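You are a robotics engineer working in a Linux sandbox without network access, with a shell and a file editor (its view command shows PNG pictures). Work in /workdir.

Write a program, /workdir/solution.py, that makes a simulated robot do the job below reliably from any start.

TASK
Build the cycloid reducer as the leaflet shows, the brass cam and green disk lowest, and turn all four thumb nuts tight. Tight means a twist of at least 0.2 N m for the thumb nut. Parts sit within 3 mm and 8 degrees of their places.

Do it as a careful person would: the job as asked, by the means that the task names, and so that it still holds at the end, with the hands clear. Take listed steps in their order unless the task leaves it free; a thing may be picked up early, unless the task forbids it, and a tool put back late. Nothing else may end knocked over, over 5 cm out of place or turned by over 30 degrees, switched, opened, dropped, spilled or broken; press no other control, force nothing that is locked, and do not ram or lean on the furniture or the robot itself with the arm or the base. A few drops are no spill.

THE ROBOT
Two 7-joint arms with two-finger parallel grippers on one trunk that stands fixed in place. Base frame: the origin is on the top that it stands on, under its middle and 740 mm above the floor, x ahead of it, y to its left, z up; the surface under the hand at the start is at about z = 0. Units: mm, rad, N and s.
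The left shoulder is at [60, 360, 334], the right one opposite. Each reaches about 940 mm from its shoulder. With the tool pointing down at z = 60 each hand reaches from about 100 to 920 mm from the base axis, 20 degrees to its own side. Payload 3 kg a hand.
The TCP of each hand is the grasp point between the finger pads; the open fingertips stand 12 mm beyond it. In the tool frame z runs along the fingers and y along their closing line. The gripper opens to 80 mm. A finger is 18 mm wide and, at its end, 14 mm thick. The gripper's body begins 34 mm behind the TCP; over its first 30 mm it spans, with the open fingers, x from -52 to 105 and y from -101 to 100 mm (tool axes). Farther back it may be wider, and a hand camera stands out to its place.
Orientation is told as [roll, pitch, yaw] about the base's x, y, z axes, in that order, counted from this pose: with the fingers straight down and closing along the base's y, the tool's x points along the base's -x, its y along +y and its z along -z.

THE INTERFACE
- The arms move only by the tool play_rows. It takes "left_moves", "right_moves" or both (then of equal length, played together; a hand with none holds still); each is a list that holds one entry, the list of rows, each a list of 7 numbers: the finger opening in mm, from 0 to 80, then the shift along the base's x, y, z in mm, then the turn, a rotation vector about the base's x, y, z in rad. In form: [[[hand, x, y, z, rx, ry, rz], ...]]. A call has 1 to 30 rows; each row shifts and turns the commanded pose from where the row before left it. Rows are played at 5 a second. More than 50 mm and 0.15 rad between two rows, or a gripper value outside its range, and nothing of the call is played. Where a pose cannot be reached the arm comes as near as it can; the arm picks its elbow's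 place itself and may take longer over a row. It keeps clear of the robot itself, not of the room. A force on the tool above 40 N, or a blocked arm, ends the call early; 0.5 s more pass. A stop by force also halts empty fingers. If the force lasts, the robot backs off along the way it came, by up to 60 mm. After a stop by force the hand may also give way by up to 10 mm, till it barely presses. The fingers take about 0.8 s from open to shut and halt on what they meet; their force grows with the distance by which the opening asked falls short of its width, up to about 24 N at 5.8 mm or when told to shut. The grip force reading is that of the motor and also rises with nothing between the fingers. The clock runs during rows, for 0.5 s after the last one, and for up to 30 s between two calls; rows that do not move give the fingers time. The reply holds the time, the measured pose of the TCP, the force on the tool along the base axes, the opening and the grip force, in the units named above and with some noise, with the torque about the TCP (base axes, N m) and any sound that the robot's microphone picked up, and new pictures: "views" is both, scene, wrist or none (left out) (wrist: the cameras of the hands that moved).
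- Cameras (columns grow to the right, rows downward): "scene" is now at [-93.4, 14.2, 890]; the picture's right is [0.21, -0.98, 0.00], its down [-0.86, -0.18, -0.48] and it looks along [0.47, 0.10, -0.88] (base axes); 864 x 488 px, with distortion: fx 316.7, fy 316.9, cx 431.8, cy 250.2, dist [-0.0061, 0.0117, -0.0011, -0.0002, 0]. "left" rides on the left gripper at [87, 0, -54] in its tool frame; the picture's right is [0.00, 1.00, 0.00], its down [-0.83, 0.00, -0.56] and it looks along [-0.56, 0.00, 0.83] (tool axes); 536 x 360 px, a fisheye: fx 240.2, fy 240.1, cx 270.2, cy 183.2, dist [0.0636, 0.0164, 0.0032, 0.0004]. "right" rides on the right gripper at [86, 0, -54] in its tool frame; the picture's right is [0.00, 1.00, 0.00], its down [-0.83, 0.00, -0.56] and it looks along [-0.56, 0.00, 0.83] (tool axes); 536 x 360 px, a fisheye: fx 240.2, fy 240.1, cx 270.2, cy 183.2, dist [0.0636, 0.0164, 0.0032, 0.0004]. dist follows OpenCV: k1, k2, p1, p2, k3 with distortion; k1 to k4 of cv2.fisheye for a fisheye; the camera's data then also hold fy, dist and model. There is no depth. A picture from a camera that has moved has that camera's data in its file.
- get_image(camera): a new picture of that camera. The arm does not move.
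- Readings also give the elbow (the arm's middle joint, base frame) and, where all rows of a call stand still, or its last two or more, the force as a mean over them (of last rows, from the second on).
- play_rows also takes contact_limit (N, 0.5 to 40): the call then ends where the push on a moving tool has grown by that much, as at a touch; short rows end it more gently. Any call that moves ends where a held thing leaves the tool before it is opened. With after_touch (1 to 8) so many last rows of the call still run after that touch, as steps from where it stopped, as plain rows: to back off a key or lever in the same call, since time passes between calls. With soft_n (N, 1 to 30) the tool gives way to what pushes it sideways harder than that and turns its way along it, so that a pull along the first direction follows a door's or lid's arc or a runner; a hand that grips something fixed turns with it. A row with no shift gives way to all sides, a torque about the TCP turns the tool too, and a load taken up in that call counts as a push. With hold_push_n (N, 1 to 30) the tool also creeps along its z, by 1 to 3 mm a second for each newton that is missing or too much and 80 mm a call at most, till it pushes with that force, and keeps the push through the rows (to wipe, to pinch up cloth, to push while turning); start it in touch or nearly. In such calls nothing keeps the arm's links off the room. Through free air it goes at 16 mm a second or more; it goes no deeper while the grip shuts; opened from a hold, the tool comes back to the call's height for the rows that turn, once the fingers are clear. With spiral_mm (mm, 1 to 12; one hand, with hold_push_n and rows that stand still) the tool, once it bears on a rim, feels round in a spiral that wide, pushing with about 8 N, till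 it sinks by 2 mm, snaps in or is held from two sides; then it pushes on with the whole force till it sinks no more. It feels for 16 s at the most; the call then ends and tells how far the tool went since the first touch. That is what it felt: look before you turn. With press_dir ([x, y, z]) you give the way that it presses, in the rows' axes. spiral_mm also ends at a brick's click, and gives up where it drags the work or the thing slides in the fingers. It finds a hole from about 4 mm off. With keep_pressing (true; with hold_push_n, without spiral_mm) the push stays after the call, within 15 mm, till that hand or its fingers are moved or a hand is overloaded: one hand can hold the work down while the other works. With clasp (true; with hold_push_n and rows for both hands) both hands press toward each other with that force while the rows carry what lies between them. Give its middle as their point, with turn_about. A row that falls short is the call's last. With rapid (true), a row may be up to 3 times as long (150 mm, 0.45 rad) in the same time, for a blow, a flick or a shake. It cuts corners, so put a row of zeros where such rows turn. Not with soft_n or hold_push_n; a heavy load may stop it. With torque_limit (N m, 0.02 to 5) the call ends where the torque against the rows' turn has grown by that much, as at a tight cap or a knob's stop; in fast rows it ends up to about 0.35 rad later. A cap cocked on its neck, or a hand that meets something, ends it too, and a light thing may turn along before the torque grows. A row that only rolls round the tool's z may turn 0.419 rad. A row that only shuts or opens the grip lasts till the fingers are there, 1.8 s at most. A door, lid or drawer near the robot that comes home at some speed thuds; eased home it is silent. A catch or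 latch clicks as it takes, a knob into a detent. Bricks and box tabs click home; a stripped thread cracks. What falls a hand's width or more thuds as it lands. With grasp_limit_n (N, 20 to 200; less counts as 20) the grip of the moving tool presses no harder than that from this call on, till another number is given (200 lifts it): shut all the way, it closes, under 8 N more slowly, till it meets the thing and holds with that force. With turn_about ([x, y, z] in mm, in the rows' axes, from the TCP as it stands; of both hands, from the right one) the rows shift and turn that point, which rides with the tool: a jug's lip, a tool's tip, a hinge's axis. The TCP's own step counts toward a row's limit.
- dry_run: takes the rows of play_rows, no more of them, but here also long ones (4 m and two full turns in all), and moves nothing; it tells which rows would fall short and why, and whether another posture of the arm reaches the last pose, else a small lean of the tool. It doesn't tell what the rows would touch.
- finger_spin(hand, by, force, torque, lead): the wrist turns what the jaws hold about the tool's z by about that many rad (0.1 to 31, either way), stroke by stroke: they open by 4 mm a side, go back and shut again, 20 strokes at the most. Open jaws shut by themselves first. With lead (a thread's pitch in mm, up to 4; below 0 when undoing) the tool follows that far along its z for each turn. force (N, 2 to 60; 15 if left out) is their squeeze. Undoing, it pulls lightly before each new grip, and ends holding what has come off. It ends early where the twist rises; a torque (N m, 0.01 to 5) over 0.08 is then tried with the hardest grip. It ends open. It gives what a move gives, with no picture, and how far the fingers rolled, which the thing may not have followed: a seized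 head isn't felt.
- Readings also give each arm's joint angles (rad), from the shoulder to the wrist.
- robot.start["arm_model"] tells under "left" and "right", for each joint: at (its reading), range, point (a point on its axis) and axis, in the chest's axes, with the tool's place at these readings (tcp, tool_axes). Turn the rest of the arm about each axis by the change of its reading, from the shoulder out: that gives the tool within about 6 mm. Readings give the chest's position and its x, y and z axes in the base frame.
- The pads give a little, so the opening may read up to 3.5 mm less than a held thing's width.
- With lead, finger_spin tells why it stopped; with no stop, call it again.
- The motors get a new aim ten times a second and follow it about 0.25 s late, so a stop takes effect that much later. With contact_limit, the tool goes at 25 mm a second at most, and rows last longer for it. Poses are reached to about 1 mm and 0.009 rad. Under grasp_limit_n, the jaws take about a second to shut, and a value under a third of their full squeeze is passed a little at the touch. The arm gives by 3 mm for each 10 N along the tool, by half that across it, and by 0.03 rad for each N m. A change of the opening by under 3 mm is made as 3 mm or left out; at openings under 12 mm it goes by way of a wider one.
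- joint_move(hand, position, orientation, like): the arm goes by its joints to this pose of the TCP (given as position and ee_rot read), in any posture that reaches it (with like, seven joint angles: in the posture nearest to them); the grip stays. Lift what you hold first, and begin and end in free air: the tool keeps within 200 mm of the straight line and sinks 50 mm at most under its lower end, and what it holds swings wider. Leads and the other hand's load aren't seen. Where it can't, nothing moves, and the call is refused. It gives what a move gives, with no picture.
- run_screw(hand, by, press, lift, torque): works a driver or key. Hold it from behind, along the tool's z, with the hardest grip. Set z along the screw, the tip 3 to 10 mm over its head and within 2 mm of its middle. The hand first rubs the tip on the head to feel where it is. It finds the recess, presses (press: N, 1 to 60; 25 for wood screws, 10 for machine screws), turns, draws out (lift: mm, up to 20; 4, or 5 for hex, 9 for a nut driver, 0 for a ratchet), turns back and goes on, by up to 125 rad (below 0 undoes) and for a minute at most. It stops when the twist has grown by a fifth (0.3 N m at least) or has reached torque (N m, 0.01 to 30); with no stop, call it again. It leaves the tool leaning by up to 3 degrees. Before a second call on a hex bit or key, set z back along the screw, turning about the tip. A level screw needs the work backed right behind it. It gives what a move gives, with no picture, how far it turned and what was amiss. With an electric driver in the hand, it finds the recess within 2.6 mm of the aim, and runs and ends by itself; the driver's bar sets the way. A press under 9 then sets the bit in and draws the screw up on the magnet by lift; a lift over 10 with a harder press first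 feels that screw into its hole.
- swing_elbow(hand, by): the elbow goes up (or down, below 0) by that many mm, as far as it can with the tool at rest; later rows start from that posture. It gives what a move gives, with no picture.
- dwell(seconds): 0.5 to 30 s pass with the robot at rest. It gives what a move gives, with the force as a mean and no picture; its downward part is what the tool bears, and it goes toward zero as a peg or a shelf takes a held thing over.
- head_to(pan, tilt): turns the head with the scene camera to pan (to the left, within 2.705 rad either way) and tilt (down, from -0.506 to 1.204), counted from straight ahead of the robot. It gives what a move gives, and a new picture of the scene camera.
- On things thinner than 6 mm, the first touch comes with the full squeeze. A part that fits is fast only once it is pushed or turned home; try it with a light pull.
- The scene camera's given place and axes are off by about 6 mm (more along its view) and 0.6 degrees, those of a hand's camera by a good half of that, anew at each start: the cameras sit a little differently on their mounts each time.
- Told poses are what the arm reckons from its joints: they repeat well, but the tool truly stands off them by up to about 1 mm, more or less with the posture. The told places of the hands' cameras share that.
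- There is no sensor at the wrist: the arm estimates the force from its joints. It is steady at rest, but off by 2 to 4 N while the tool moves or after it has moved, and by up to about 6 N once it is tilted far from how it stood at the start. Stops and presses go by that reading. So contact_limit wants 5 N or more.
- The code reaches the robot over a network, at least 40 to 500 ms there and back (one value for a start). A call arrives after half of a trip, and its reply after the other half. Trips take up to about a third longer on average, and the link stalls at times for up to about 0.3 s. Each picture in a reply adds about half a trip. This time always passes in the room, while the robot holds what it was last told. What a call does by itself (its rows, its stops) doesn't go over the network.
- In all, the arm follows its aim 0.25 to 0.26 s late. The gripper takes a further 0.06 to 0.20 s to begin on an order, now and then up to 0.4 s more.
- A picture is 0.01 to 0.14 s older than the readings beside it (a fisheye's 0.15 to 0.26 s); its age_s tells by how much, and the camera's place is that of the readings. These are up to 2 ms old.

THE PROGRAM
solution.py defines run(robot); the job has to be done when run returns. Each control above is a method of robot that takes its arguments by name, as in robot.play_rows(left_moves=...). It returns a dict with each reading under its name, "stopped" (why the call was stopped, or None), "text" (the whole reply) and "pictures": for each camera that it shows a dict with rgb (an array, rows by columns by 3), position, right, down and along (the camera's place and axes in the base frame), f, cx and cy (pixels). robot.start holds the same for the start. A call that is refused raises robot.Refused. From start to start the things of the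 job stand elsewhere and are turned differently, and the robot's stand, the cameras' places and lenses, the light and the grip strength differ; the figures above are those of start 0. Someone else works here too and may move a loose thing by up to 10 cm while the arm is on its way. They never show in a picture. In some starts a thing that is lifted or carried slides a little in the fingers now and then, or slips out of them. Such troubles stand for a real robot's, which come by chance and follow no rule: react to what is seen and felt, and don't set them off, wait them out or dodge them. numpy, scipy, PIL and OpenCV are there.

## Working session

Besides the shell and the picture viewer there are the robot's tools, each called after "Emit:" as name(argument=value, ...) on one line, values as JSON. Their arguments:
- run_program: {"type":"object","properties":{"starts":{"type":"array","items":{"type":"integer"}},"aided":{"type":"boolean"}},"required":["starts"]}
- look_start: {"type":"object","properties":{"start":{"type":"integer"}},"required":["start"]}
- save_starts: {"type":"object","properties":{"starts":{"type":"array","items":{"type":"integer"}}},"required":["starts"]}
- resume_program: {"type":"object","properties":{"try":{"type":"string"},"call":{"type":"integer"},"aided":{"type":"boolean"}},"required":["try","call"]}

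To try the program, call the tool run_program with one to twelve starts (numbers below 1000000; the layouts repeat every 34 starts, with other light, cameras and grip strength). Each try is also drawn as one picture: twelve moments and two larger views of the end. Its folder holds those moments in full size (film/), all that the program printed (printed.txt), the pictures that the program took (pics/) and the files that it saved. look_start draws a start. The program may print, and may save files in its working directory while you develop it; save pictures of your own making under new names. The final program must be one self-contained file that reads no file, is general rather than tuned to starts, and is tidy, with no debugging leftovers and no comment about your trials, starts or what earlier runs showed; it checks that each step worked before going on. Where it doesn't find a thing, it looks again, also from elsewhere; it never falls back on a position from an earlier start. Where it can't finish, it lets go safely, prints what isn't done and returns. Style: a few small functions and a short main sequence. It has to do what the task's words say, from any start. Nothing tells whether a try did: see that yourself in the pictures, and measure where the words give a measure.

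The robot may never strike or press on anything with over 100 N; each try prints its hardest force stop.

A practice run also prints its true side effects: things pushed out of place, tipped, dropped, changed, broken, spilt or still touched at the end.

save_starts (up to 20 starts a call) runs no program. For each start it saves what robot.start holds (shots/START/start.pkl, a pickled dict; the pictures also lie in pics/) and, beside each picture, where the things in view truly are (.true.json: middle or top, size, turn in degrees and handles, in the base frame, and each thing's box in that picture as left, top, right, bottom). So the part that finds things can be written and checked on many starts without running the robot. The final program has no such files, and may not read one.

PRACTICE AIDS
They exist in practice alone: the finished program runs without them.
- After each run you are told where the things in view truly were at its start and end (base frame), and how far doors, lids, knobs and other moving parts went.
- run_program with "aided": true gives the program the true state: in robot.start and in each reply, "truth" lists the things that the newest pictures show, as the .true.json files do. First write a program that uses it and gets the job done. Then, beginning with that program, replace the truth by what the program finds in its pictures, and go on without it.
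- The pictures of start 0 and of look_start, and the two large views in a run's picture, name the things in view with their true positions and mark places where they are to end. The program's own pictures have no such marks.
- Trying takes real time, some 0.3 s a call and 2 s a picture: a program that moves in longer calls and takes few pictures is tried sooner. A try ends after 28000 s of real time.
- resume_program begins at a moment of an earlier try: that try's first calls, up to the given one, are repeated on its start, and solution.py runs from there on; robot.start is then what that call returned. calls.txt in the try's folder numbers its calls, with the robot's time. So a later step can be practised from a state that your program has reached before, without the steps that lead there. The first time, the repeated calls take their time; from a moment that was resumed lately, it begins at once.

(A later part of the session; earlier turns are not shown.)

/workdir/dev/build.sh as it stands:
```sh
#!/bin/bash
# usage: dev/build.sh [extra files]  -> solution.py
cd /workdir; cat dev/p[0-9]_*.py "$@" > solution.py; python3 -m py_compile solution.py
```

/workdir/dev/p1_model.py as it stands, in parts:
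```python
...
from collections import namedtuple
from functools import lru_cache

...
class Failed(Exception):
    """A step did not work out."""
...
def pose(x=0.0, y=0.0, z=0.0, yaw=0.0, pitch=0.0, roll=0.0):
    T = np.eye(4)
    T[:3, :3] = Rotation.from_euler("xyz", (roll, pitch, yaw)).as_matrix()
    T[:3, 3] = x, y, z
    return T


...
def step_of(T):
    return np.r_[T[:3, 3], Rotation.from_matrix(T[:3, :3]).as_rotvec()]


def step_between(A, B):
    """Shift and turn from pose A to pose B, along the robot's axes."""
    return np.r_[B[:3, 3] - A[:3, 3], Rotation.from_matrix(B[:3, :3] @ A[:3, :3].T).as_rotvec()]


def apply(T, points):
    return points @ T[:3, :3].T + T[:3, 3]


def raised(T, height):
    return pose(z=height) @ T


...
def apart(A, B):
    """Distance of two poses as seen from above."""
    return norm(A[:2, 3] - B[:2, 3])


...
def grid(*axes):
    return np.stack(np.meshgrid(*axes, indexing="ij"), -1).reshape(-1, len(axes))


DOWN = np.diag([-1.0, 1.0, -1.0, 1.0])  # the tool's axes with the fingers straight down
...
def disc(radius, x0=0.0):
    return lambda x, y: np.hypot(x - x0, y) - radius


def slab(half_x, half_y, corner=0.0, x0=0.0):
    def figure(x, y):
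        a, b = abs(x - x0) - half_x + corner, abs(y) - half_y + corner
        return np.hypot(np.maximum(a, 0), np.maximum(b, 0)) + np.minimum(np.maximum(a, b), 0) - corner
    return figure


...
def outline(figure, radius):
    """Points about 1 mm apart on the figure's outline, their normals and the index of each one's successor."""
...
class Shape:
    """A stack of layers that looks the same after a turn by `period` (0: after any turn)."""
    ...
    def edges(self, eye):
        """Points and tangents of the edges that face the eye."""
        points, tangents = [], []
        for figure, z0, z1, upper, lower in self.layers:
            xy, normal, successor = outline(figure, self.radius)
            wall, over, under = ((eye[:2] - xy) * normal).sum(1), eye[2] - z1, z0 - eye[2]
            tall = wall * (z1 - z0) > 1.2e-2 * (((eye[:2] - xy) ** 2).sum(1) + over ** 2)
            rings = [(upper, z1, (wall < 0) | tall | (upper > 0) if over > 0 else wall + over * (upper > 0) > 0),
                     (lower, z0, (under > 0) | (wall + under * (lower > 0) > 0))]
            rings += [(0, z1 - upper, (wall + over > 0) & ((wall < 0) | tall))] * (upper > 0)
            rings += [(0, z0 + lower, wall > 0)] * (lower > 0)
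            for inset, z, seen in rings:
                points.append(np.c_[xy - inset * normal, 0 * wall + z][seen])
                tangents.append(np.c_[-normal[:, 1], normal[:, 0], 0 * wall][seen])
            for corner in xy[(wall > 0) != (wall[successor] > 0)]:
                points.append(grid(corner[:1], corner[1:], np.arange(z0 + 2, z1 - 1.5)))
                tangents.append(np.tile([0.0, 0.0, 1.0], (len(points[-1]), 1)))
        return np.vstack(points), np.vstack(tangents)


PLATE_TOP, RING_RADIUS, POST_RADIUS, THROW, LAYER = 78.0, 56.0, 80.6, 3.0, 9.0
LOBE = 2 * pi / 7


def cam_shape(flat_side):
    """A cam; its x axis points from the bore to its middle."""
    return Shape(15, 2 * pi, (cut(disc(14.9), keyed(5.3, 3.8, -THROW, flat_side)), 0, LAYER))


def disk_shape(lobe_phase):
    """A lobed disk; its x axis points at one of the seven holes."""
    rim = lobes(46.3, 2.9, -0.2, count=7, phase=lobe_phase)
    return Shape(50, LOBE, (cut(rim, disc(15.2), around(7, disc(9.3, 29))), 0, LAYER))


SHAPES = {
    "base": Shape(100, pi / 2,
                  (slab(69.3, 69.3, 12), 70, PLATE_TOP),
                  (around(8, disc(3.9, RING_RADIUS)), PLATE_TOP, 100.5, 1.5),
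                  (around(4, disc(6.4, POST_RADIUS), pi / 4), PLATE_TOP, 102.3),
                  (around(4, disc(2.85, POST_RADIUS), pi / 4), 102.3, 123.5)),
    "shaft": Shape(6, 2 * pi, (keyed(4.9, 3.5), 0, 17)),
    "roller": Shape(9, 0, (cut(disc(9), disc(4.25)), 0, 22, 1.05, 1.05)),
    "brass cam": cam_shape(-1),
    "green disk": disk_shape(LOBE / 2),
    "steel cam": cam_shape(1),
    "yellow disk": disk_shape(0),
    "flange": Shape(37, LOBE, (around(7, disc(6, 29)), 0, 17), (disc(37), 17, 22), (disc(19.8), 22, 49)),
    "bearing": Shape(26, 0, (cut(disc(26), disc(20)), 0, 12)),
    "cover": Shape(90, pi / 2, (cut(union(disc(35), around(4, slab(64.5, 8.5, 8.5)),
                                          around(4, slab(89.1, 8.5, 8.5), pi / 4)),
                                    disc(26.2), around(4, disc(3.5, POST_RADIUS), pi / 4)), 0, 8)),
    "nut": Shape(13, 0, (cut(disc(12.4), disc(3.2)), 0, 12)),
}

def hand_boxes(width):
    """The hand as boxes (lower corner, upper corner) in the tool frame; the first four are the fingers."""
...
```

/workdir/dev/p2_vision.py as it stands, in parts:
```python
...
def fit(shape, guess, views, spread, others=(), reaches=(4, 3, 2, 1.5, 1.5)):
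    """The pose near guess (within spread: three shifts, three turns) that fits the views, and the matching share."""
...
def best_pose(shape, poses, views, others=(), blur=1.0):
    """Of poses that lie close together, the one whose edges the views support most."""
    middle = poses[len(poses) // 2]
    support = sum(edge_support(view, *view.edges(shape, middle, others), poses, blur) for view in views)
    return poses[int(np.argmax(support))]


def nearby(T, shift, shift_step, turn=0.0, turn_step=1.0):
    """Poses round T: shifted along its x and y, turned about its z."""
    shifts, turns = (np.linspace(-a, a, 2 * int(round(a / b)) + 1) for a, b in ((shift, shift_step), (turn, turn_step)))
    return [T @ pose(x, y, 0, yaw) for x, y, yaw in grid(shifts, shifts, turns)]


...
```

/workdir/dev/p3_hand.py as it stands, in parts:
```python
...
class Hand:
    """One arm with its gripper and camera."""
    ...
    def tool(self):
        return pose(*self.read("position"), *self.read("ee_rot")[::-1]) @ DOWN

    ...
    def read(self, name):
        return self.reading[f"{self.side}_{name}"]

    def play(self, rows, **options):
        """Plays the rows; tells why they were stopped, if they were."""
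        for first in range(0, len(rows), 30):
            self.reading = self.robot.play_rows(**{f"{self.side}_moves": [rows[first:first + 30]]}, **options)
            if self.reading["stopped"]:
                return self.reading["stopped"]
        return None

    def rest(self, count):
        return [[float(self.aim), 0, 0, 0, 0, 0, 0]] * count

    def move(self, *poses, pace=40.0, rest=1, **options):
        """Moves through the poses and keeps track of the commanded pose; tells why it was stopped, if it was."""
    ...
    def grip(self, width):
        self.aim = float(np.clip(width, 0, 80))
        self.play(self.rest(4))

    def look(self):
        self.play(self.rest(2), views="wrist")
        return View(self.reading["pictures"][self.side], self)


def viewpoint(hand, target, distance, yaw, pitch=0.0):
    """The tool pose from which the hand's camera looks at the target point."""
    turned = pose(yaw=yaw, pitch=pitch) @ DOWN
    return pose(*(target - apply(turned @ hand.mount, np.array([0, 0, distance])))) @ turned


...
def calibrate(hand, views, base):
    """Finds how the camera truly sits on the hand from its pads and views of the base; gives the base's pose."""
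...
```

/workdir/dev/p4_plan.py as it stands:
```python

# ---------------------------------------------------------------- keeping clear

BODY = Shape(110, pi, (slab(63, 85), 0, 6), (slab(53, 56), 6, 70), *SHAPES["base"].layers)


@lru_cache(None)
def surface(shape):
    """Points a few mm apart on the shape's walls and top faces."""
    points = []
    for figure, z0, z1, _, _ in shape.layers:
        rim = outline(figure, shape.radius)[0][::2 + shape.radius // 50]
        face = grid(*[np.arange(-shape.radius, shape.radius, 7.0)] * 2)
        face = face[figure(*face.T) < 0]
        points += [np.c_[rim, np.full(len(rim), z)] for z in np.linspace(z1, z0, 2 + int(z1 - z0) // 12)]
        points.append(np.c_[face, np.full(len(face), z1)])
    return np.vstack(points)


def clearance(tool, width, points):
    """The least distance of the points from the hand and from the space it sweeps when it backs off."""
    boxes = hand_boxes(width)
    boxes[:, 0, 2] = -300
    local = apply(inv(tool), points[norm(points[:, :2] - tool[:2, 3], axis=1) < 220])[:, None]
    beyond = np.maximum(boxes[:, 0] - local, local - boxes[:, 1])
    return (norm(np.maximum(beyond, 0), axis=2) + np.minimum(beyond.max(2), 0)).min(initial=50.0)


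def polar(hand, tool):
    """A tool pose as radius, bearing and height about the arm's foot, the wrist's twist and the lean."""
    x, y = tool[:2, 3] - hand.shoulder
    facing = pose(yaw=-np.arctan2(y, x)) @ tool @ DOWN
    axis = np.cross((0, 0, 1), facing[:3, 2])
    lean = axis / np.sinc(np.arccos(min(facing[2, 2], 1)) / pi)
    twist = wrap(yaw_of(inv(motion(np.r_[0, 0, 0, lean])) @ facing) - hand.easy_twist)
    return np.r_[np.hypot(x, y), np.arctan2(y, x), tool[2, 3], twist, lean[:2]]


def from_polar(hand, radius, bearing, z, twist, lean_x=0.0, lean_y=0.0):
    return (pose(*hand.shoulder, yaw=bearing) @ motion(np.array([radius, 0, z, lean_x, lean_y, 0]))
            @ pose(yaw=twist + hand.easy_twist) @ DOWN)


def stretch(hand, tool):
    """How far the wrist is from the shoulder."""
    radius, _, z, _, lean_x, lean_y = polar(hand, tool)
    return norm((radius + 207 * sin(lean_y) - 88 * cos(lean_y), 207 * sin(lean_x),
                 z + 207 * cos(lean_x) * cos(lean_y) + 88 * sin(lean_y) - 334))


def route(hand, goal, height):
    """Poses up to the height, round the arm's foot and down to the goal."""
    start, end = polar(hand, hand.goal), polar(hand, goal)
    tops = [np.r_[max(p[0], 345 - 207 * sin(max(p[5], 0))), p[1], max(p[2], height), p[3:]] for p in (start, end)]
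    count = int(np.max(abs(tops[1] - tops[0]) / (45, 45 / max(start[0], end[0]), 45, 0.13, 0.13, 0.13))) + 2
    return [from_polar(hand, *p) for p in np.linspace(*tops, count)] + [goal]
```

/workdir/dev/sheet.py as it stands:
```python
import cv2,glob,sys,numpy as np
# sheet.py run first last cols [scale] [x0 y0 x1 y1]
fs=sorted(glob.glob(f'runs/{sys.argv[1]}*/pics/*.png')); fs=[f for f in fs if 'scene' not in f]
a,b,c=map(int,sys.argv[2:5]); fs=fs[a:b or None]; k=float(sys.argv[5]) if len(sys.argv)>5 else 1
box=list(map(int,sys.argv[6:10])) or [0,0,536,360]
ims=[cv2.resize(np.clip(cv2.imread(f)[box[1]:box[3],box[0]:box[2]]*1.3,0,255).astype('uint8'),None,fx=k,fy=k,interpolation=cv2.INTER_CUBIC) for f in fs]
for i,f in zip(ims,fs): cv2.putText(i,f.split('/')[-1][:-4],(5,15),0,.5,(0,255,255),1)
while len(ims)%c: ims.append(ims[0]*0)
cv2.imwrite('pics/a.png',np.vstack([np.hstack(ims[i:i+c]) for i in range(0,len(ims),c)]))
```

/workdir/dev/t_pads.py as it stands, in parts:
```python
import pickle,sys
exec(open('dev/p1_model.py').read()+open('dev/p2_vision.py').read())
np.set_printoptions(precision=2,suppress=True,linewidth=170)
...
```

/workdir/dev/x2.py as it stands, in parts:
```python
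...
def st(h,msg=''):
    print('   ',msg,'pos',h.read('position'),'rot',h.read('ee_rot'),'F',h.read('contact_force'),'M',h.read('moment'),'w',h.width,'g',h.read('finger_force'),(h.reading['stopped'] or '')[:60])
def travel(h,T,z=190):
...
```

```bash
cd /workdir; grep -v BASES runs/016_start0/printed.txt | grep -vE "^ +(shut|lifted|down|found|3 v|goal|in hand)" | cut -c1-400; tail -1 runs/016_start0/calls.txt
```

```text
  he [-3.05 -0.28 -0.27  0.11  0.45 -0.33] [ 87.42  -3.63 -53.87] [310.51 148.78  -0.16   0.     0.     2.1 ] 2.8618521347136032 1.0
  he [-1.32  2.22 -4.17 -1.14  0.81 -0.19] [ 86.91  -1.03 -58.48] [310.16 150.01  -0.35   0.     0.     3.62] 1.5780710917913827 0.9921875
grasp [6.   2.22 0.  ]
roller right [138. 151.   0.   0.   0.   0.]
    base 0.82 [-0.45  0.41 -0.13 -0.01  0.21  0.02]
    err [-0.61  0.18 -0.3   0.14 -0.28  0.07]
    lowered pos [254.1, 150.2, 113.8] rot [0.0, -0.003, 2.042] F [-0.3, 0.4, 0.3] M [-0.15, 0.1, -0.04] w 0.0 g 0.2 stopped in row 2 (right hand): the force on the tool passed 
    short [-0.11 -0.02 16.9   0.14 -0.28 -0.05] moved [ 0.5 -0.2 -7.8] 1.4 s 8] | stops so far: 1, the hardest at 40 N | stopped in row 2 (right hand): the force on the tool passed its limit at 40 N (the readings are from after the stop); the commanded pose is now the measured one
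    open pos [254.3, 150.1, 113.6] rot [0.0, -0.003, 2.042] F [-0.8, 0.4, 0.3] M [-0.16, 0.05, 0.02] w 25.8 g 0.1 
grasp [3.77 2.27 0.25]
roller right [186. 186.   0.   0.   0.   0.]
TRAVEL [14.5  -8.06 61.47  0.03  0.02 -0.04] None finger_force: 0.1
right_joint angles: [0.771, 0.4, 0.668, 1.99, -0.469, 1.033, -0.534]
right_elbow: [154.9, -196.1, 599.9]
right hand out of reach, approached as far as the arm can: row 4 (row 4: the arm would meet the other arm; short by 16.0 mm and 0.052 rad)
right joints allow a turn about the tool's z of: [0.873, -1.222]
chest position: [0.1, -0.1, 333.9]
chest axes: [[1.0, 0.0001, 0.0], [-0.0001, 1.0, 0.0], [0.0, 0.0, 1.0]]
head pan, tilt: [0.211, 1.068]
stops so far: 1, the hardest at 40 N
    base 0.8 [-0.9   0.22 -1.11 -0.02  0.29 -0.04]
    err [ 0.96 -0.81 -0.59 -0.2  -0.28  0.26]
    lowered pos [270.5, 201.0, 213.2] rot [-0.002, 0.208, 2.058] F [0.6, 0.3, 0.4] M [-0.02, 0.17, -0.04] w 0.0 g 18.6 
    short [  1.26  -0.51 -55.19  -0.2   -0.28   0.26] moved [  0.3   0.3 -79.6] 12.6 s 8] | stops so far: 1, the hardest at 40 N
    open pos [270.3, 201.1, 213.3] rot [0.004, 0.206, 2.06] F [0.4, -0.7, 0.6] M [-0.01, 0.09, -0.01] w 25.8 g 0.1 
grasp [6.  1.4 0. ]
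roller right [474. -75.   0.   0.   0.   0.]
    base 0.83 [ 1.05 -0.54  0.74 -0.08 -0.29 -0.15]
    err [-0.76  0.01 -0.72  0.18  0.57  0.11]
    lowered pos [365.9, 150.1, 96.6] rot [-0.003, -0.008, 1.808] F [0.0, -1.9, 0.5] M [0.17, 0.02, 0.02] w 17.0 g 24.3 stopped in row 2 (right hand): it sank and bears again, or i
    short [-0.86  0.79 -1.92  0.14 -0.03 -0.01] moved [ -0.3   0.8 -26.2] 7.7 s 8] | stops so far: 1, the hardest at 40 N | stopped in row 2 (right hand): it sank and bears again, or is held from two sides; the commanded pose is now the measured one
    open pos [365.9, 150.1, 96.6] rot [-0.003, -0.01, 1.808] F [0.0, -1.9, -0.2] M [0.17, 0.03, 0.01] w 26.2 g 0.0 
grasp [6.   1.04 0.  ]
roller right [ 483. -258.    0.    0.    0.    0.]
    base 0.8 [ 0.11 -0.31  0.31 -0.12  0.03  0.1 ]
    err [ 0.06 -0.27 -0.16  0.14  0.14  0.18]
    lowered pos [349.9, 109.8, 97.6] rot [-0.012, -0.01, 2.438] F [1.0, 0.9, -1.2] M [-0.05, 0.07, -0.08] w 17.0 g 24.2 stopped in row 2 (right hand): it sank and bears again, or i
    short [-0.74  0.1  -1.46  0.59 -0.39 -0.17] moved [ -1.    0.2 -26.3] 7.9 s 8] | stops so far: 1, the hardest at 40 N | stopped in row 2 (right hand): it sank and bears again, or is held from two sides; the commanded pose is now the measured one
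    open pos [349.9, 109.8, 97.6] rot [-0.012, -0.01, 2.438] F [0.7, -0.5, -0.8] M [-0.11, 0.1, -0.08] w 26.2 g 0.1 
grasp [ 4.17  1.4  -0.25]
roller right [202.  67.   0.   0.   0.   0.]
    base 0.76 [-0.69 -0.41 -0.01  0.07  0.23  0.1 ]
    err [-0.12  0.03 -0.1  -0.13 -0.11  0.08]
    lowered pos [270.6, 111.6, 98.2] rot [0.0, -0.241, 1.121] F [0.7, 0.2, 0.3] M [-0.12, 0.11, -0.05] w 17.3 g 24.2 stopped in row 2 (right hand): it sank and bears again, or i
    short [ 0.05  1.25 -0.9  -0.36 -0.31 -0.22] moved [  0.1   1.3 -25.8] 8.9 s 8] | stops so far: 1, the hardest at 40 N | stopped in row 2 (right hand): it sank and bears again, or is held from two sides; the commanded pose is now the measured one
    open pos [270.6, 111.6, 98.1] rot [0.0, -0.241, 1.121] F [0.7, 0.2, 0.2] M [-0.12, 0.1, -0.04] w 26.5 g 0.1 
grasp [5.41 0.38 0.  ]
roller right [514.  67.   0.   0.   0.   0.]
    base 0.83 [ 0.45 -0.03 -0.16 -0.04 -0.15 -0.04]
    err [-0.14  0.63  0.7   0.03  0.12  0.1 ]
    lowered pos [349.9, 189.7, 98.1] rot [-0.003, -0.019, 1.391] F [0.0, 0.0, 0.8] M [-0.08, -0.01, 0.06] w 17.0 g 23.2 stopped in row 2 (right hand): it sank and bears again, or i
    short [ 0.26  0.48 -0.8   0.44  0.1   0.1 ] moved [  0.4  -0.3 -26.5] 8.7 s 8] | stops so far: 1, the hardest at 40 N | stopped in row 2 (right hand): it sank and bears again, or is held from two sides; the commanded pose is now the measured one
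    open pos [349.9, 189.7, 98.1] rot [-0.003, -0.019, 1.391] F [0.1, 0.2, -0.3] M [-0.09, -0.01, 0.06] w 26.2 g 0.1 
grasp [ 6.   -2.17  0.  ]
roller left [ 174. -188.    0.    0.    0.    0.]
    base 0.69 [-0.24 -0.78  0.12 -0.14 -0.07  0.14]
    err [ 0.51  0.3   1.05  0.25  0.2  -0.17]
    lowered pos [309.7, 93.1, 98.4] rot [0.002, 0.009, -2.548] F [0.6, -0.7, 0.6] M [-0.04, 0.04, 0.02] w 17.3 g 24.3 stopped in row 2 (left hand): it sank and bears again, or is
    short [-0.41  1.11 -1.05  0.27 -0.55 -0.05] moved [ -1.2   0.8 -27.1] 4.4 s 8] | stops so far: 1, the hardest at 40 N | stopped in row 2 (left hand): it sank and bears again, or is held from two sides; the commanded pose is now the measured one
    open pos [309.7, 93.1, 98.2] rot [0.0, 0.009, -2.548] F [0.3, -0.5, 0.4] M [-0.08, -0.04, 0.06] w 26.5 g 0.0 
grasp [ 3.04 -1.65 -0.45]
roller left [381. 250.   0.   0.   0.   0.]
    base 0.77 [-0.52  0.22 -0.02  0.04  0.04  0.01]
    err [-0.18 -0.11 -0.34 -0.08 -0.01 -0.07]
    lowered pos [309.4, 205.1, 100.5] rot [-0.002, -0.471, -2.733] F [0.3, -0.7, 1.2] M [0.09, -0.09, 0.0] w 17.0 g 24.1 stopped in row 2 (left hand): it sank and bears again, or is
    short [-0.4   0.58  0.06  0.4  -0.24  0.03] moved [ -0.3   0.5 -24.6] 4.4 s 8] | stops so far: 1, the hardest at 40 N | stopped in row 2 (left hand): it sank and bears again, or is held from two sides; the commanded pose is now the measured one
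    open pos [309.4, 205.2, 100.4] rot [-0.002, -0.471, -2.733] F [0.8, -1.1, -0.7] M [0.08, -0.09, 0.01] w 26.2 g 0.1 
164 329.4 s play_rows
```

```bash
cd /workdir; grep -v BASES runs/016_start0/printed.txt | sed -n 3,14p | cut -c1-200; python3 dev/sheet.py 016 10 14 4 0.9; ls runs/016_start0/pics/*.png | sed -n 12,16p; sed -n 26,42p runs/016_start0/calls.txt
```

```text
grasp [6.   2.22 0.  ]
roller right [138. 151.   0.   0.   0.   0.]
    found 0.38 [ 0.99 -0.79  1.35  0.01  0.01 -0.  ]
    down pos [139.2, 150.3, 20.7] rot [0.002, -0.002, 2.222] F [0.1, -0.3, -0.6] M [-0.09, 0.14, 0.04] w 31.6 g 0.0 
    3 views 0.26 [ 0.08 -0.1   0.27  0.01  0.01 -0.  ]
    shut pos [139.3, 150.2, 20.8] rot [0.002, -0.002, 2.222] F [0.1, -0.4, -0.5] M [-0.09, 0.13, 0.04] w 0.0 g 19.2 
    lifted pos [138.9, 149.4, 50.3] rot [0.002, -0.002, 2.22] F [-0.5, 0.0, -1.9] M [-0.08, -0.04, -0.13] w 0.0 g 18.8 
    in hand 0.0 [-0.03  0.2  19.18] [-0.03  0.2  19.18] [ 0.  0.  0. -0. -0.  0.]
    goal 6.0 [-56.    0.   78.    0.    0.  -10.5]
    in hand 0.08 [-0.31  0.34  0.12 -0.07 -0.07 -0.  ]
    base 0.82 [-0.45  0.41 -0.13 -0.01  0.21  0.02]
    err [-0.61  0.18 -0.3   0.14 -0.28  0.07]
runs/016_start0/pics/035_right.png
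runs/016_start0/pics/037_right.png
runs/016_start0/pics/040_right.png
runs/016_start0/pics/043_right.png
runs/016_start0/pics/047_right.png
26 60.6 s play_rows
27 61.9 s play_rows
28 62.8 s play_rows
29 65.2 s play_rows
30 66.2 s play_rows
31 68.0 s play_rows
32 69.6 s play_rows
33 70.6 s play_rows
34 72.0 s play_rows
35 74.3 s play_rows
36 75.2 s play_rows
37 76.5 s play_rows
38 77.9 s play_rows
39 79.7 s play_rows
40 81.0 s play_rows
41 82.0 s play_rows
42 84.0 s play_rows
```

View /workdir/pics/a.png

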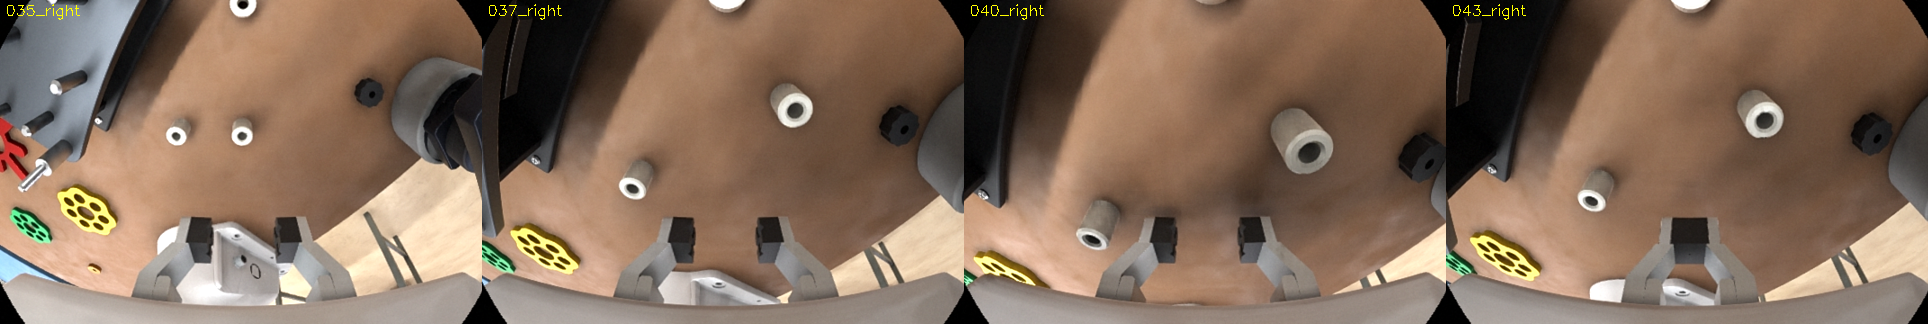

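```bash
cd /workdir
python3 - <<'EOF'
s=open('dev/p1_model.py').read()
s=s.replace('''        return np.vstack(points), np.vstack(tangents)


PLATE_TOP''','''        return np.vstack(points), np.vstack(tangents)

    @cached_property
    def surface(self):
        """Points a few mm apart on the walls and top faces."""
        points = []
        for figure, z0, z1, _, _ in self.layers:
            rim = outline(figure, self.radius)[0][::2 + self.radius // 50]
            face = grid(*[np.arange(-self.radius, self.radius, 7.0)] * 2)
            face = face[figure(*face.T) < 0]
            points += [np.c_[rim, np.full(len(rim), z)] for z in np.linspace(z1, z0, 2 + int(z1 - z0) // 12)]
            points.append(np.c_[face, np.full(len(face), z1)])
        return np.vstack(points)

    def equivalents(self, T, count=32):
        """The poses in which the shape looks as it does at T."""
        count = round(2 * pi / self.period) if self.period else count
        return [T @ pose(yaw=2 * pi * k / count) for k in range(count)]


class Lying(Shape):
    """A round shape on its side, along x."""

    def __init__(self, shape):
        self.shape, self.turn = shape, pose(-shape.height / 2, 0, shape.radius, pitch=pi / 2)
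        self.radius, self.period, self.height = shape.height * 2 // 3, pi, 2 * shape.radius
        self.surface = apply(self.turn, shape.surface)

    def hides(self, points, eye):
        return self.shape.hides(apply(inv(self.turn), points), apply(inv(self.turn), eye))

    def edges(self, eye):
        points, tangents = self.shape.edges(apply(inv(self.turn), eye))
        return apply(self.turn, points), tangents @ self.turn[:3, :3].T


PLATE_TOP''')
s=s.replace("import lru_cache","import cached_property, lru_cache")
s=s.replace('''0, 12)),
}
''','''0, 12)),
}
SHAPES["lying roller"] = Lying(SHAPES["roller"])
''')
open('dev/p1_model.py','w').write(s)
s=open('dev/p4_plan.py').read()
a=s.index('def polar(')
b=s.index('def route(')
s='''

# ---------------------------------------------------------------- keeping clear

BASE_ROOM = Shape(110, pi, (slab(63, 85), 0, 6), (slab(69.3, 69.3, 12), 0, 70), *SHAPES["base"].layers)


def robot_points(hands):
    """Points on the mast and on the feet of the arms."""
    mast = Shape(95, 0, (disc(46), 0, 46), (slab(81, 26, 5, -9), 0, 102), (slab(45, 30, 5, -15), 0, 400))
    foot = Shape(160, 0, (slab(95, 98, 20, -60), 0, 20), (disc(75), 0, 400))
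    return np.vstack([mast.surface] + [foot.surface + (*hand.shoulder, 0) for hand in hands])


def clearance(tool, width, points, load=None):
    """The least distance of the hand, with the box of its load, from the points and (but for the fingers) the table."""
    boxes = hand_boxes(width) if load is None else np.vstack([hand_boxes(width), [load]])
    lowest = (boxes[4:] * tool[2, :3]).min(1).sum(1).min() + tool[2, 3]
    local = apply(inv(tool), points[norm(points - tool[:3, 3], axis=1) < 320])
    local = local[(abs(local[:, :2]) < 135).all(1)][:, None]
    beyond = np.maximum(boxes[:, 0] - local, local - boxes[:, 1])
    return (norm(np.maximum(beyond, 0), axis=2) + np.minimum(beyond.max(2), 0)).min(initial=min(lowest, 20))


'''+s[a:b]+'''def strain(hand, tool, width, points):
    """How awkward a pose is for the hand: infinite where it has no room or the arm can't take it."""
    reach, twist = stretch(hand, tool), abs(polar(hand, tool)[3])
    if not 215 < reach < 705 or twist > 2.6:
        return np.inf
    room = clearance(tool, width, points)
    return max(0, 7 - room) + max(0, 300 - reach, reach - 620) / 20 + twist / 2 if room > 1.5 else np.inf


def route(hand, start, goal, points, load=None):
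    """Poses that lead up, round the arm's foot as low as the points allow, and down to the goal."""
    ends = polar(hand, start), polar(hand, goal)
    for height in (150, 190, 240, 300, 360):
        tops = [np.r_[max(p[0], 335 - 260 * sin(max(p[5], 0))), p[1], max(p[2], height), p[3:]] for p in ends]
        count = int(np.max(abs(tops[1] - tops[0]) / (45, 45 / max(p[0] for p in ends), 45, 0.13, 0.13, 0.13))) + 2
        way = [from_polar(hand, *p) for p in np.linspace(*tops, count)]
        if all(clearance(T, 80, points, load) > 12 for T in way[1:-1]):
            break
    return way + [goal]


def reachable(hand, poses):
    """Asks the robot whether the arm could follow these poses."""
    poses = [hand.goal, *poses[::-1][::1 + len(poses) // 28][::-1]]
    rows = [[hand.aim, *step_between(A, B).tolist()] for A, B in zip(poses, poses[1:])]
    return "fall short" not in hand.robot.dry_run(**{f"{hand.side}_moves": [rows]})["text"]


# ---------------------------------------------------------------- choosing a grasp

Grip = namedtuple("Grip", "sites depth width opening")  # sites: where the jaws close, in the part's frame


def round_grip(kind, depth, width):
    period = SHAPES[kind].period
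    return Grip([pose(yaw=yaw) for yaw in np.arange(0, period or 0.1, 0.2)], depth, width, width + 13)


def wall_grip(valley):
    """One finger in a disk's bore, the other in a valley of its rim."""
    return Grip([pose(yaw=valley) @ pose(28.6, yaw=yaw) for yaw in (pi / 2, -pi / 2)], 4, 32.8, 42)


GRIPS = {
    "roller": round_grip("roller", 14, 18), "lying roller": Grip([pose(3), pose(3, yaw=pi)], 16.5, 18, 31),
    "brass cam": round_grip("brass cam", 6.5, 30), "steel cam": round_grip("steel cam", 6.5, 30),
    "green disk": wall_grip(0), "yellow disk": wall_grip(LOBE / 2),
    "flange": round_grip("flange", 18, 40), "bearing": round_grip("bearing", 9, 52),
    "cover": Grip([pose(51), pose(51, yaw=pi)], 6.5, 17, 26), "nut": round_grip("nut", 9.5, 26),
}


def hold(kind, site, pitch):
    """The part's pose in the tool frame when the hand takes it at the site, leaning by pitch about its closing line."""
    turned, depth = pose(pitch=pitch) @ DOWN, GRIPS[kind].depth
    pad = apply(turned, grid(np.linspace(-9, 9, 19), [0], np.linspace(-5, 12, 18)))
    lowest = pad[:, 2].min()
    middle = pad[pad[:, 2] < lowest + depth, 0].mean()
    return inv(site @ pose(-middle, 0, SHAPES[kind].height - depth - lowest) @ turned)
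'''
open('dev/p4_plan.py','w').write(s)
EOF
cat > dev/x4.py <<'EOF'

np.set_printoptions(precision=2,suppress=True,linewidth=170)
S6=(1,1,1,57.3,57.3,57.3)
def st(h,msg=''):
    print('   ',msg,'pos',h.read('position'),'rot',h.read('ee_rot'),'F',h.read('contact_force'),'w',h.width,(h.reading['stopped'] or '')[18:90])
def P(x,y,yaw=0): return pose(x,y,0,np.radians(yaw))
TRUTH=[('roller',474,-75,0),('roller',381,250,0),('roller',483,-258,0),('roller',174,-188,0),('roller',186,186,0),('roller',138,151,0),('roller',202,67,0),('roller',514,67,0),
('brass cam',202,590,43),('green disk',354,548,-170),('steel cam',478,193,58),('yellow disk',247,388,-9),('flange',418,49,168),('bearing',91,-165,-36),('cover',419,356,-168),('nut',262,-329,-37),('nut',190,-259,0),('nut',49,62,0),('nut',404,-70,0)]
class W: pass
def setup(robot):
    W.hands=[Hand(robot,'left'),Hand(robot,'right')]
    W.loose=[(k,P(x,y,a)) for k,x,y,a in TRUTH]; W.built=[]
    u,v=grid(np.linspace(0,1,60),np.linspace(0,1,40)).T
    W.fixed=np.vstack([np.c_[533+22*u+162*v,268-418*u,257*v],robot_points(W.hands),apply(pose(310,150),BASE_ROOM.surface)])
    return W.hands
def points(skip=None):
    return np.vstack([W.fixed]+[apply(T,SHAPES[k].surface) for k,T in W.loose if T is not skip]+[apply(pose(310,150)@T,SHAPES[k].surface) for k,T in W.built])
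def travel(h,T,load=None):
    r=h.move(*route(h,h.goal,T,points(),load),pace=49); e=step_between(T,h.tool)
    if r or norm(e[:3])>3: print('TRAVEL',e,r,h.reading['text'][-500:])
    else: h.goal=pose(*(0.25*e[:3]))@h.goal
def park(h):
    T=pose(540,h.shoulder[1],430)@DOWN
    if apart(T,h.goal)>5: travel(h,T)
def use(h):
    for o in W.hands:
        if o is not h: park(o)
def calib():
    for h,yaws in zip(W.hands,((0,-.8,-1.6,-2.4),(0,.8,1.6,2.4))):
        use(h); views=[]
        for yaw,pitch in zip(yaws,(.15,0,.1,0)):
            travel(h,viewpoint(h,np.array([310,150,85.]),165,yaw,pitch)); views.append(h.look())
        h.base=calibrate(h,views,pose(313,147,0,0.02))
def dump():
    print('STATE',repr(dict(base=[h.base.tolist() for h in W.hands],mount=[h.mount.tolist() for h in W.hands],loose=[(k,T.tolist()) for k,T in W.loose],built=[(k,T.tolist()) for k,T in W.built])))
def plans(kind,T,goals,pitches,release):
    pts=points(T); g=GRIPS[kind]; out=[]
    for h in W.hands:
        for site in g.sites:
            for pitch in pitches:
                held=hold(kind,site,pitch)
                picks=[(strain(h,E@inv(held),g.opening,pts),E) for E in SHAPES[kind].equivalents(T)]
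                picks=[p for p in picks if p[0]<np.inf]
                if not picks: continue
                c,goal=min(((strain(h,h.base@Q@inv(held),release,pts),Q) for Q in goals),key=lambda t:t[0])
                if c<np.inf: out+=[(a+c+6*abs(pitch),h,E,held,goal,pitch) for a,E in picks]
    return sorted(out,key=lambda t:t[0])
def choose(kind,T,goals,pitches,release):
    for n,(c,h,E,held,goal,pitch) in enumerate(plans(kind,T,goals,pitches,release)):
        G=E@inv(held); use(h)
        if reachable(h,route(h,h.goal,raised(G,110),points())+[G]):
            print(kind,h.side,step_of(T)*S6,'plan',n,'cost',round(c,1),'pitch',pitch); return h,E,held,goal
    print(kind,'NO PLAN'); return None
def pick(h,kind,T,held):
    sh=SHAPES[kind]; g=GRIPS[kind]; h.aim=g.opening; T0=T
    LEVEL=(5,5,1.5,.003,.003,.1 if sh.period else .001)
    travel(h,raised(T@inv(held),110)); v1=h.look()
    T=best_pose(sh,nearby(T,4,1,0.15 if sh.period else 0,0.05),[v1]); T,q=fit(sh,T,[v1],LEVEL)
    h.move(raised(T@inv(held),40)); v2=h.look()
    T,q=fit(sh,T,[v1,v2],LEVEL); q2=fit(sh,T,[v2],np.full(6,1e-4),reaches=(2,))[1]; print('    found',round(q,2),round(q2,2),step_of(inv(T0)@T)*S6)
    if q2<.4: raise Failed('moved')
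    h.move(T@inv(held),pace=12,contact_limit=10); st(h,'down')
    v3=h.look()
    T3,q=fit(sh,T,[v1,v2,v3],LEVEL); print('    3 views',round(q,2),step_of(inv(T)@T3)*S6)
    got=inv(h.tool)@T3
    h.grip(0); st(h,'shut')
    h.move(raised(h.goal,30),pace=12); st(h,'lifted'); v=h.look()
    T4,q=fit(sh,v.tool@got,[v],(1,1,.5,.02,.02,.03)); print('    in hand',round(q,2),'vs plan',step_of(inv(v.tool@held)@T4)*S6,'vs seen',step_of(inv(v.tool@got)@T4)*S6)
    h.move(raised(h.goal,80))
    W.loose=[(k,X) for k,X in W.loose if apart(X,T0)>1]
    return inv(v.tool)@T4
def load_box(kind,held):
    p=apply(held,SHAPES[kind].surface); return np.array([p.min(0),p.max(0)])
def things(h): return [(SHAPES[k],h.base@p) for k,p in W.built]
def hover(h,kind,held,goal,height):
    sh=SHAPES[kind]
    travel(h,raised(h.base@goal,height+12)@inv(held),load_box(kind,held)); v=h.look()
    T,q=fit(sh,v.tool@held,[v],(1,1,.5,.02,.02,.03)); print('    in hand',round(q,2),step_of(inv(v.tool@held)@T)*S6)
    B,q=fit(SHAPES['base'],h.base,[v],(2,2,2,.002,.002,.01),[(sh,T)]+things(h)); print('    base',round(q,2),step_of(inv(h.base)@B)*S6)
    held=inv(v.tool)@T
    h.move(raised(B@goal,height)@inv(held),pace=6); print('    err',step_between(raised(B@goal,height),h.tool@held)*S6)
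    return B,held
def spiral(h,held,goal,push=10,width=2):
    t=h.reading['t']; c=h.tool
    r=h.play(h.rest(2),hold_push_n=push,spiral_mm=width,press_dir=[0,0,-1]); h.goal=h.tool; st(h,'spiral'); print('    short',step_between(goal,h.tool@held)*S6,'moved',step_between(c,h.tool)[:3],round(h.reading['t']-t,1),'s')
def leave(h,kind,width,B,goal):
    h.grip(width); st(h,'open'); h.move(raised(h.goal,45),pace=15); v=h.look()
    T,q=fit(SHAPES[kind],B@goal,[v],(1,1,2,.02,.02,.05),things(h)+[(SHAPES['base'],B)]); print('    SEATED',round(q,2),step_of(inv(B@goal)@T)*S6)
    W.built.append((kind,goal)); return v
def rollers():
    pins=list(range(8))
    for k,T in [p for p in W.loose if p[0]=='roller']:
        goals=[pose(yaw=k*pi/4)@pose(56,0,78,j*pi/4) for k in pins for j in range(8)]
        h,E,held,goal=choose('roller',T,goals,(0,.25,-.25,.5,-.45),25)
        pins.remove(round(np.arctan2(goal[1,3],goal[0,3])/(pi/4))%8)
        held=pick(h,'roller',E,held); B,held=hover(h,'roller',held,goal,25); spiral(h,held,B@goal); leave(h,'roller',25,B,goal)
EOF
cat > dev/x4m.py <<'EOF'
def run(robot):
    L,R=setup(robot); calib(); rollers()
    for h in (R,L):
        use(h)
    for yaw in (0,-1.5):
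        travel(L,viewpoint(L,np.array([310,150,95.]),115,yaw,.45)); L.look()
    park(L); dump()
EOF
dev/build.sh dev/x4.py dev/x4m.py
```

```text
(no output)
```

Emit:
run_program(starts=[0], aided=true)

```text
start 0: the program ran to its end; ended at 352 s after 175 calls; force stops 0; side effects: none; picture: runs/017_start0/film.png
truly, at the start (base frame, mm): ring roller middle [474.0, -75.0, 11.0], turned -143.0 degrees; ring roller middle [381.0, 250.0, 11.0], turned 65.0 degrees; ring roller middle [483.0, -258.0, 11.0], turned 158.0 degrees; ring roller middle [174.0, -188.0, 11.0], turned 86.0 degrees; ring roller middle [186.0, 186.0, 11.0], turned -83.0 degrees; ring roller middle [138.0, 151.0, 11.0], turned 52.0 degrees; ring roller middle [202.0, 67.0, 11.0], turned -37.0 degrees; ring roller middle [514.0, 67.0, 11.0], turned 7.0 degrees; brass cam middle [202.0, 590.0, 5.0], turned 43.0 degrees; lobed disk middle [354.0, 548.0, 4.0], turned -170.0 degrees; steel cam middle [478.0, 193.0, 5.0], turned 58.0 degrees; lobed disk middle [247.0, 388.0, 4.0], turned -9.0 degrees; output flange middle [418.0, 49.0, 25.0], turned 168.0 degrees; ball bearing middle [91.0, -165.0, 6.0], turned -36.0 degrees; spider cover middle [419.0, 356.0, 4.0], turned -168.0 degrees; thumb nut middle [262.0, -329.0, 6.0], turned -37.0 degrees
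truly, at the end (base frame, mm): ring roller middle [310.0, 94.0, 89.0], turned -132.0 degrees; ring roller middle [366.0, 150.0, 89.0], turned -2.0 degrees; ring roller middle [310.0, 206.0, 89.0], turned -167.0 degrees; ring roller middle [349.0, 111.0, 89.0], turned 164.0 degrees; ring roller middle [254.0, 150.0, 89.0], turned -93.0 degrees; ring roller middle [350.0, 189.0, 89.0], turned 62.0 degrees; ring roller middle [270.0, 111.0, 89.0], turned -59.0 degrees; ring roller middle [270.0, 190.0, 89.0], turned -37.0 degrees; lobed disk middle [354.0, 548.0, 4.0], turned -170.0 degrees; steel cam middle [478.0, 193.0, 5.0], turned 58.0 degrees; lobed disk middle [247.0, 388.0, 4.0], turned -9.0 degrees; output flange middle [418.0, 49.0, 25.0], turned 168.0 degrees; ball bearing middle [91.0, -165.0, 6.0], turned -36.0 degrees; spider cover middle [419.0, 356.0, 4.0], turned -168.0 degrees; thumb nut middle [262.0, -329.0, 6.0], turned -37.0 degrees; thumb nut middle [190.0, -259.0, 6.0], turned -10.0 degrees
 388.0], [-0.0, 0.0, 1.0, 0.0], [0.0, 0.0, 0.0, 1.0]]), ('flange', [[-0.9781476007338056, -0.2079116908177593, 0.0, 418.0], [0.2079116908177593, -0.9781476007338056, 0.0, 49.0], [0.0, 0.0, 0.9999999999999999, 0.0], [0.0, 0.0, 0.0, 1.0]]), ('bearing', [[0.8090169943749473, 0.587785252292473, 0.0, 91.0], [-0.587785252292473, 0.8090169943749473, -0.0, -165.0], [-0.0, 0.0, 0.9999999999999999, 0.0], [0.0, 0.0, 0.0, 1.0]]), ('cover', [[-0.9781476007338056, 0.2079116908177593, 0.0, 419.0], [-0.2079116908177593, -0.9781476007338056, -0.0, 356.0], [-0.0, 0.0, 0.9999999999999999, 0.0], [0.0, 0.0, 0.0, 1.0]]), ('nut', [[0.7986355100472928, 0.6018150231520483, 0.0, 262.0], [-0.6018150231520483, 0.7986355100472928, -0.0, -329.0], [-0.0, 0.0, 1.0, 0.0], [0.0, 0.0, 0.0, 1.0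]]), ('nut', [[1.0, 0.0, 0.0, 190.0], [0.0, 1.0, 0.0, -259.0], [0.0, 0.0, 1.0, 0.0], [0.0, 0.0, 0.0, 1.0]]), ('nut', [[1.0, 0.0, 0.0, 49.0], [0.0, 1.0, 0.0, 62.0], [0.0, 0.0, 1.0, 0.0], [0.0, 0.0, 0.0, 1.0]]), ('nut', [[1.0, 0.0, 0.0, 404.0], [0.0, 1.0, 0.0, -70.0], [0.0, 0.0, 1.0, 0.0], [0.0, 0.0, 0.0, 1.0]])], 'built': [('roller', [[1.0, 4.440892098500626e-16, 0.0, -1.2434497875801753e-14], [-4.440892098500626e-16, 1.0, 0.0, -56.0], [0.0, 0.0, 1.0, 78.0], [0.0, 0.0, 0.0, 1.0]]), ('roller', [[-1.0, -1.2246467991473532e-16, 0.0, 56.0], [1.2246467991473532e-16, -1.0, 0.0, 0.0], [0.0, 0.0, 1.0, 78.0], [0.0, 0.0, 0.0, 1.0]]), ('roller', [[1.0, 4.440892098500626e-16, 0.0, 1.2434497875801753e-14], [-4.440892098500626e-16, 1.0, 0.0, 56.0], [0.0, 0.0, 1.0, 78.0], [0.0, 0.0, 0.0, 1.0]]), ('roller', [[0.7071067811865475, 0.7071067811865477, 0.0, 39.597979746446654], [-0.7071067811865477, 0.7071067811865475, 0.0, -39.59797974644667], [0.0, 0.0, 1.0, 78.0], [0.0, 0.0, 0.0, 1.0]]), ('roller', [[1.0, 2.4492935982947064e-16, 0.0, -56.0], [-2.4492935982947064e-16, 1.0, 0.0, 6.858022075225178e-15], [0.0, 0.0, 1.0, 78.0], [0.0, 0.0, 0.0, 1.0]]), ('roller', [[0.7071067811865475, -0.7071067811865476, 0.0, 39.597979746446654], [0.7071067811865476, 0.7071067811865475, 0.0, 39.59797974644666], [0.0, 0.0, 1.0, 78.0], [0.0, 0.0, 0.0, 1.0]]), ('roller', [[0.7071067811865476, -0.7071067811865474, 0.0, -39.597979746446654], [0.7071067811865474, 0.7071067811865476, 0.0, -39.597979746446654], [0.0, 0.0, 1.0, 78.0], [0.0, 0.0, 0.0, 1.0]]), ('roller', [[0.7071067811865474, 0.7071067811865478, 0.0, -39.597979746446654], [-0.7071067811865478, 0.7071067811865474, 0.0, 39.59797974644667], [0.0, 0.0, 1.0, 78.0], [0.0, 0.0, 0.0, 1.0]])]}
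```

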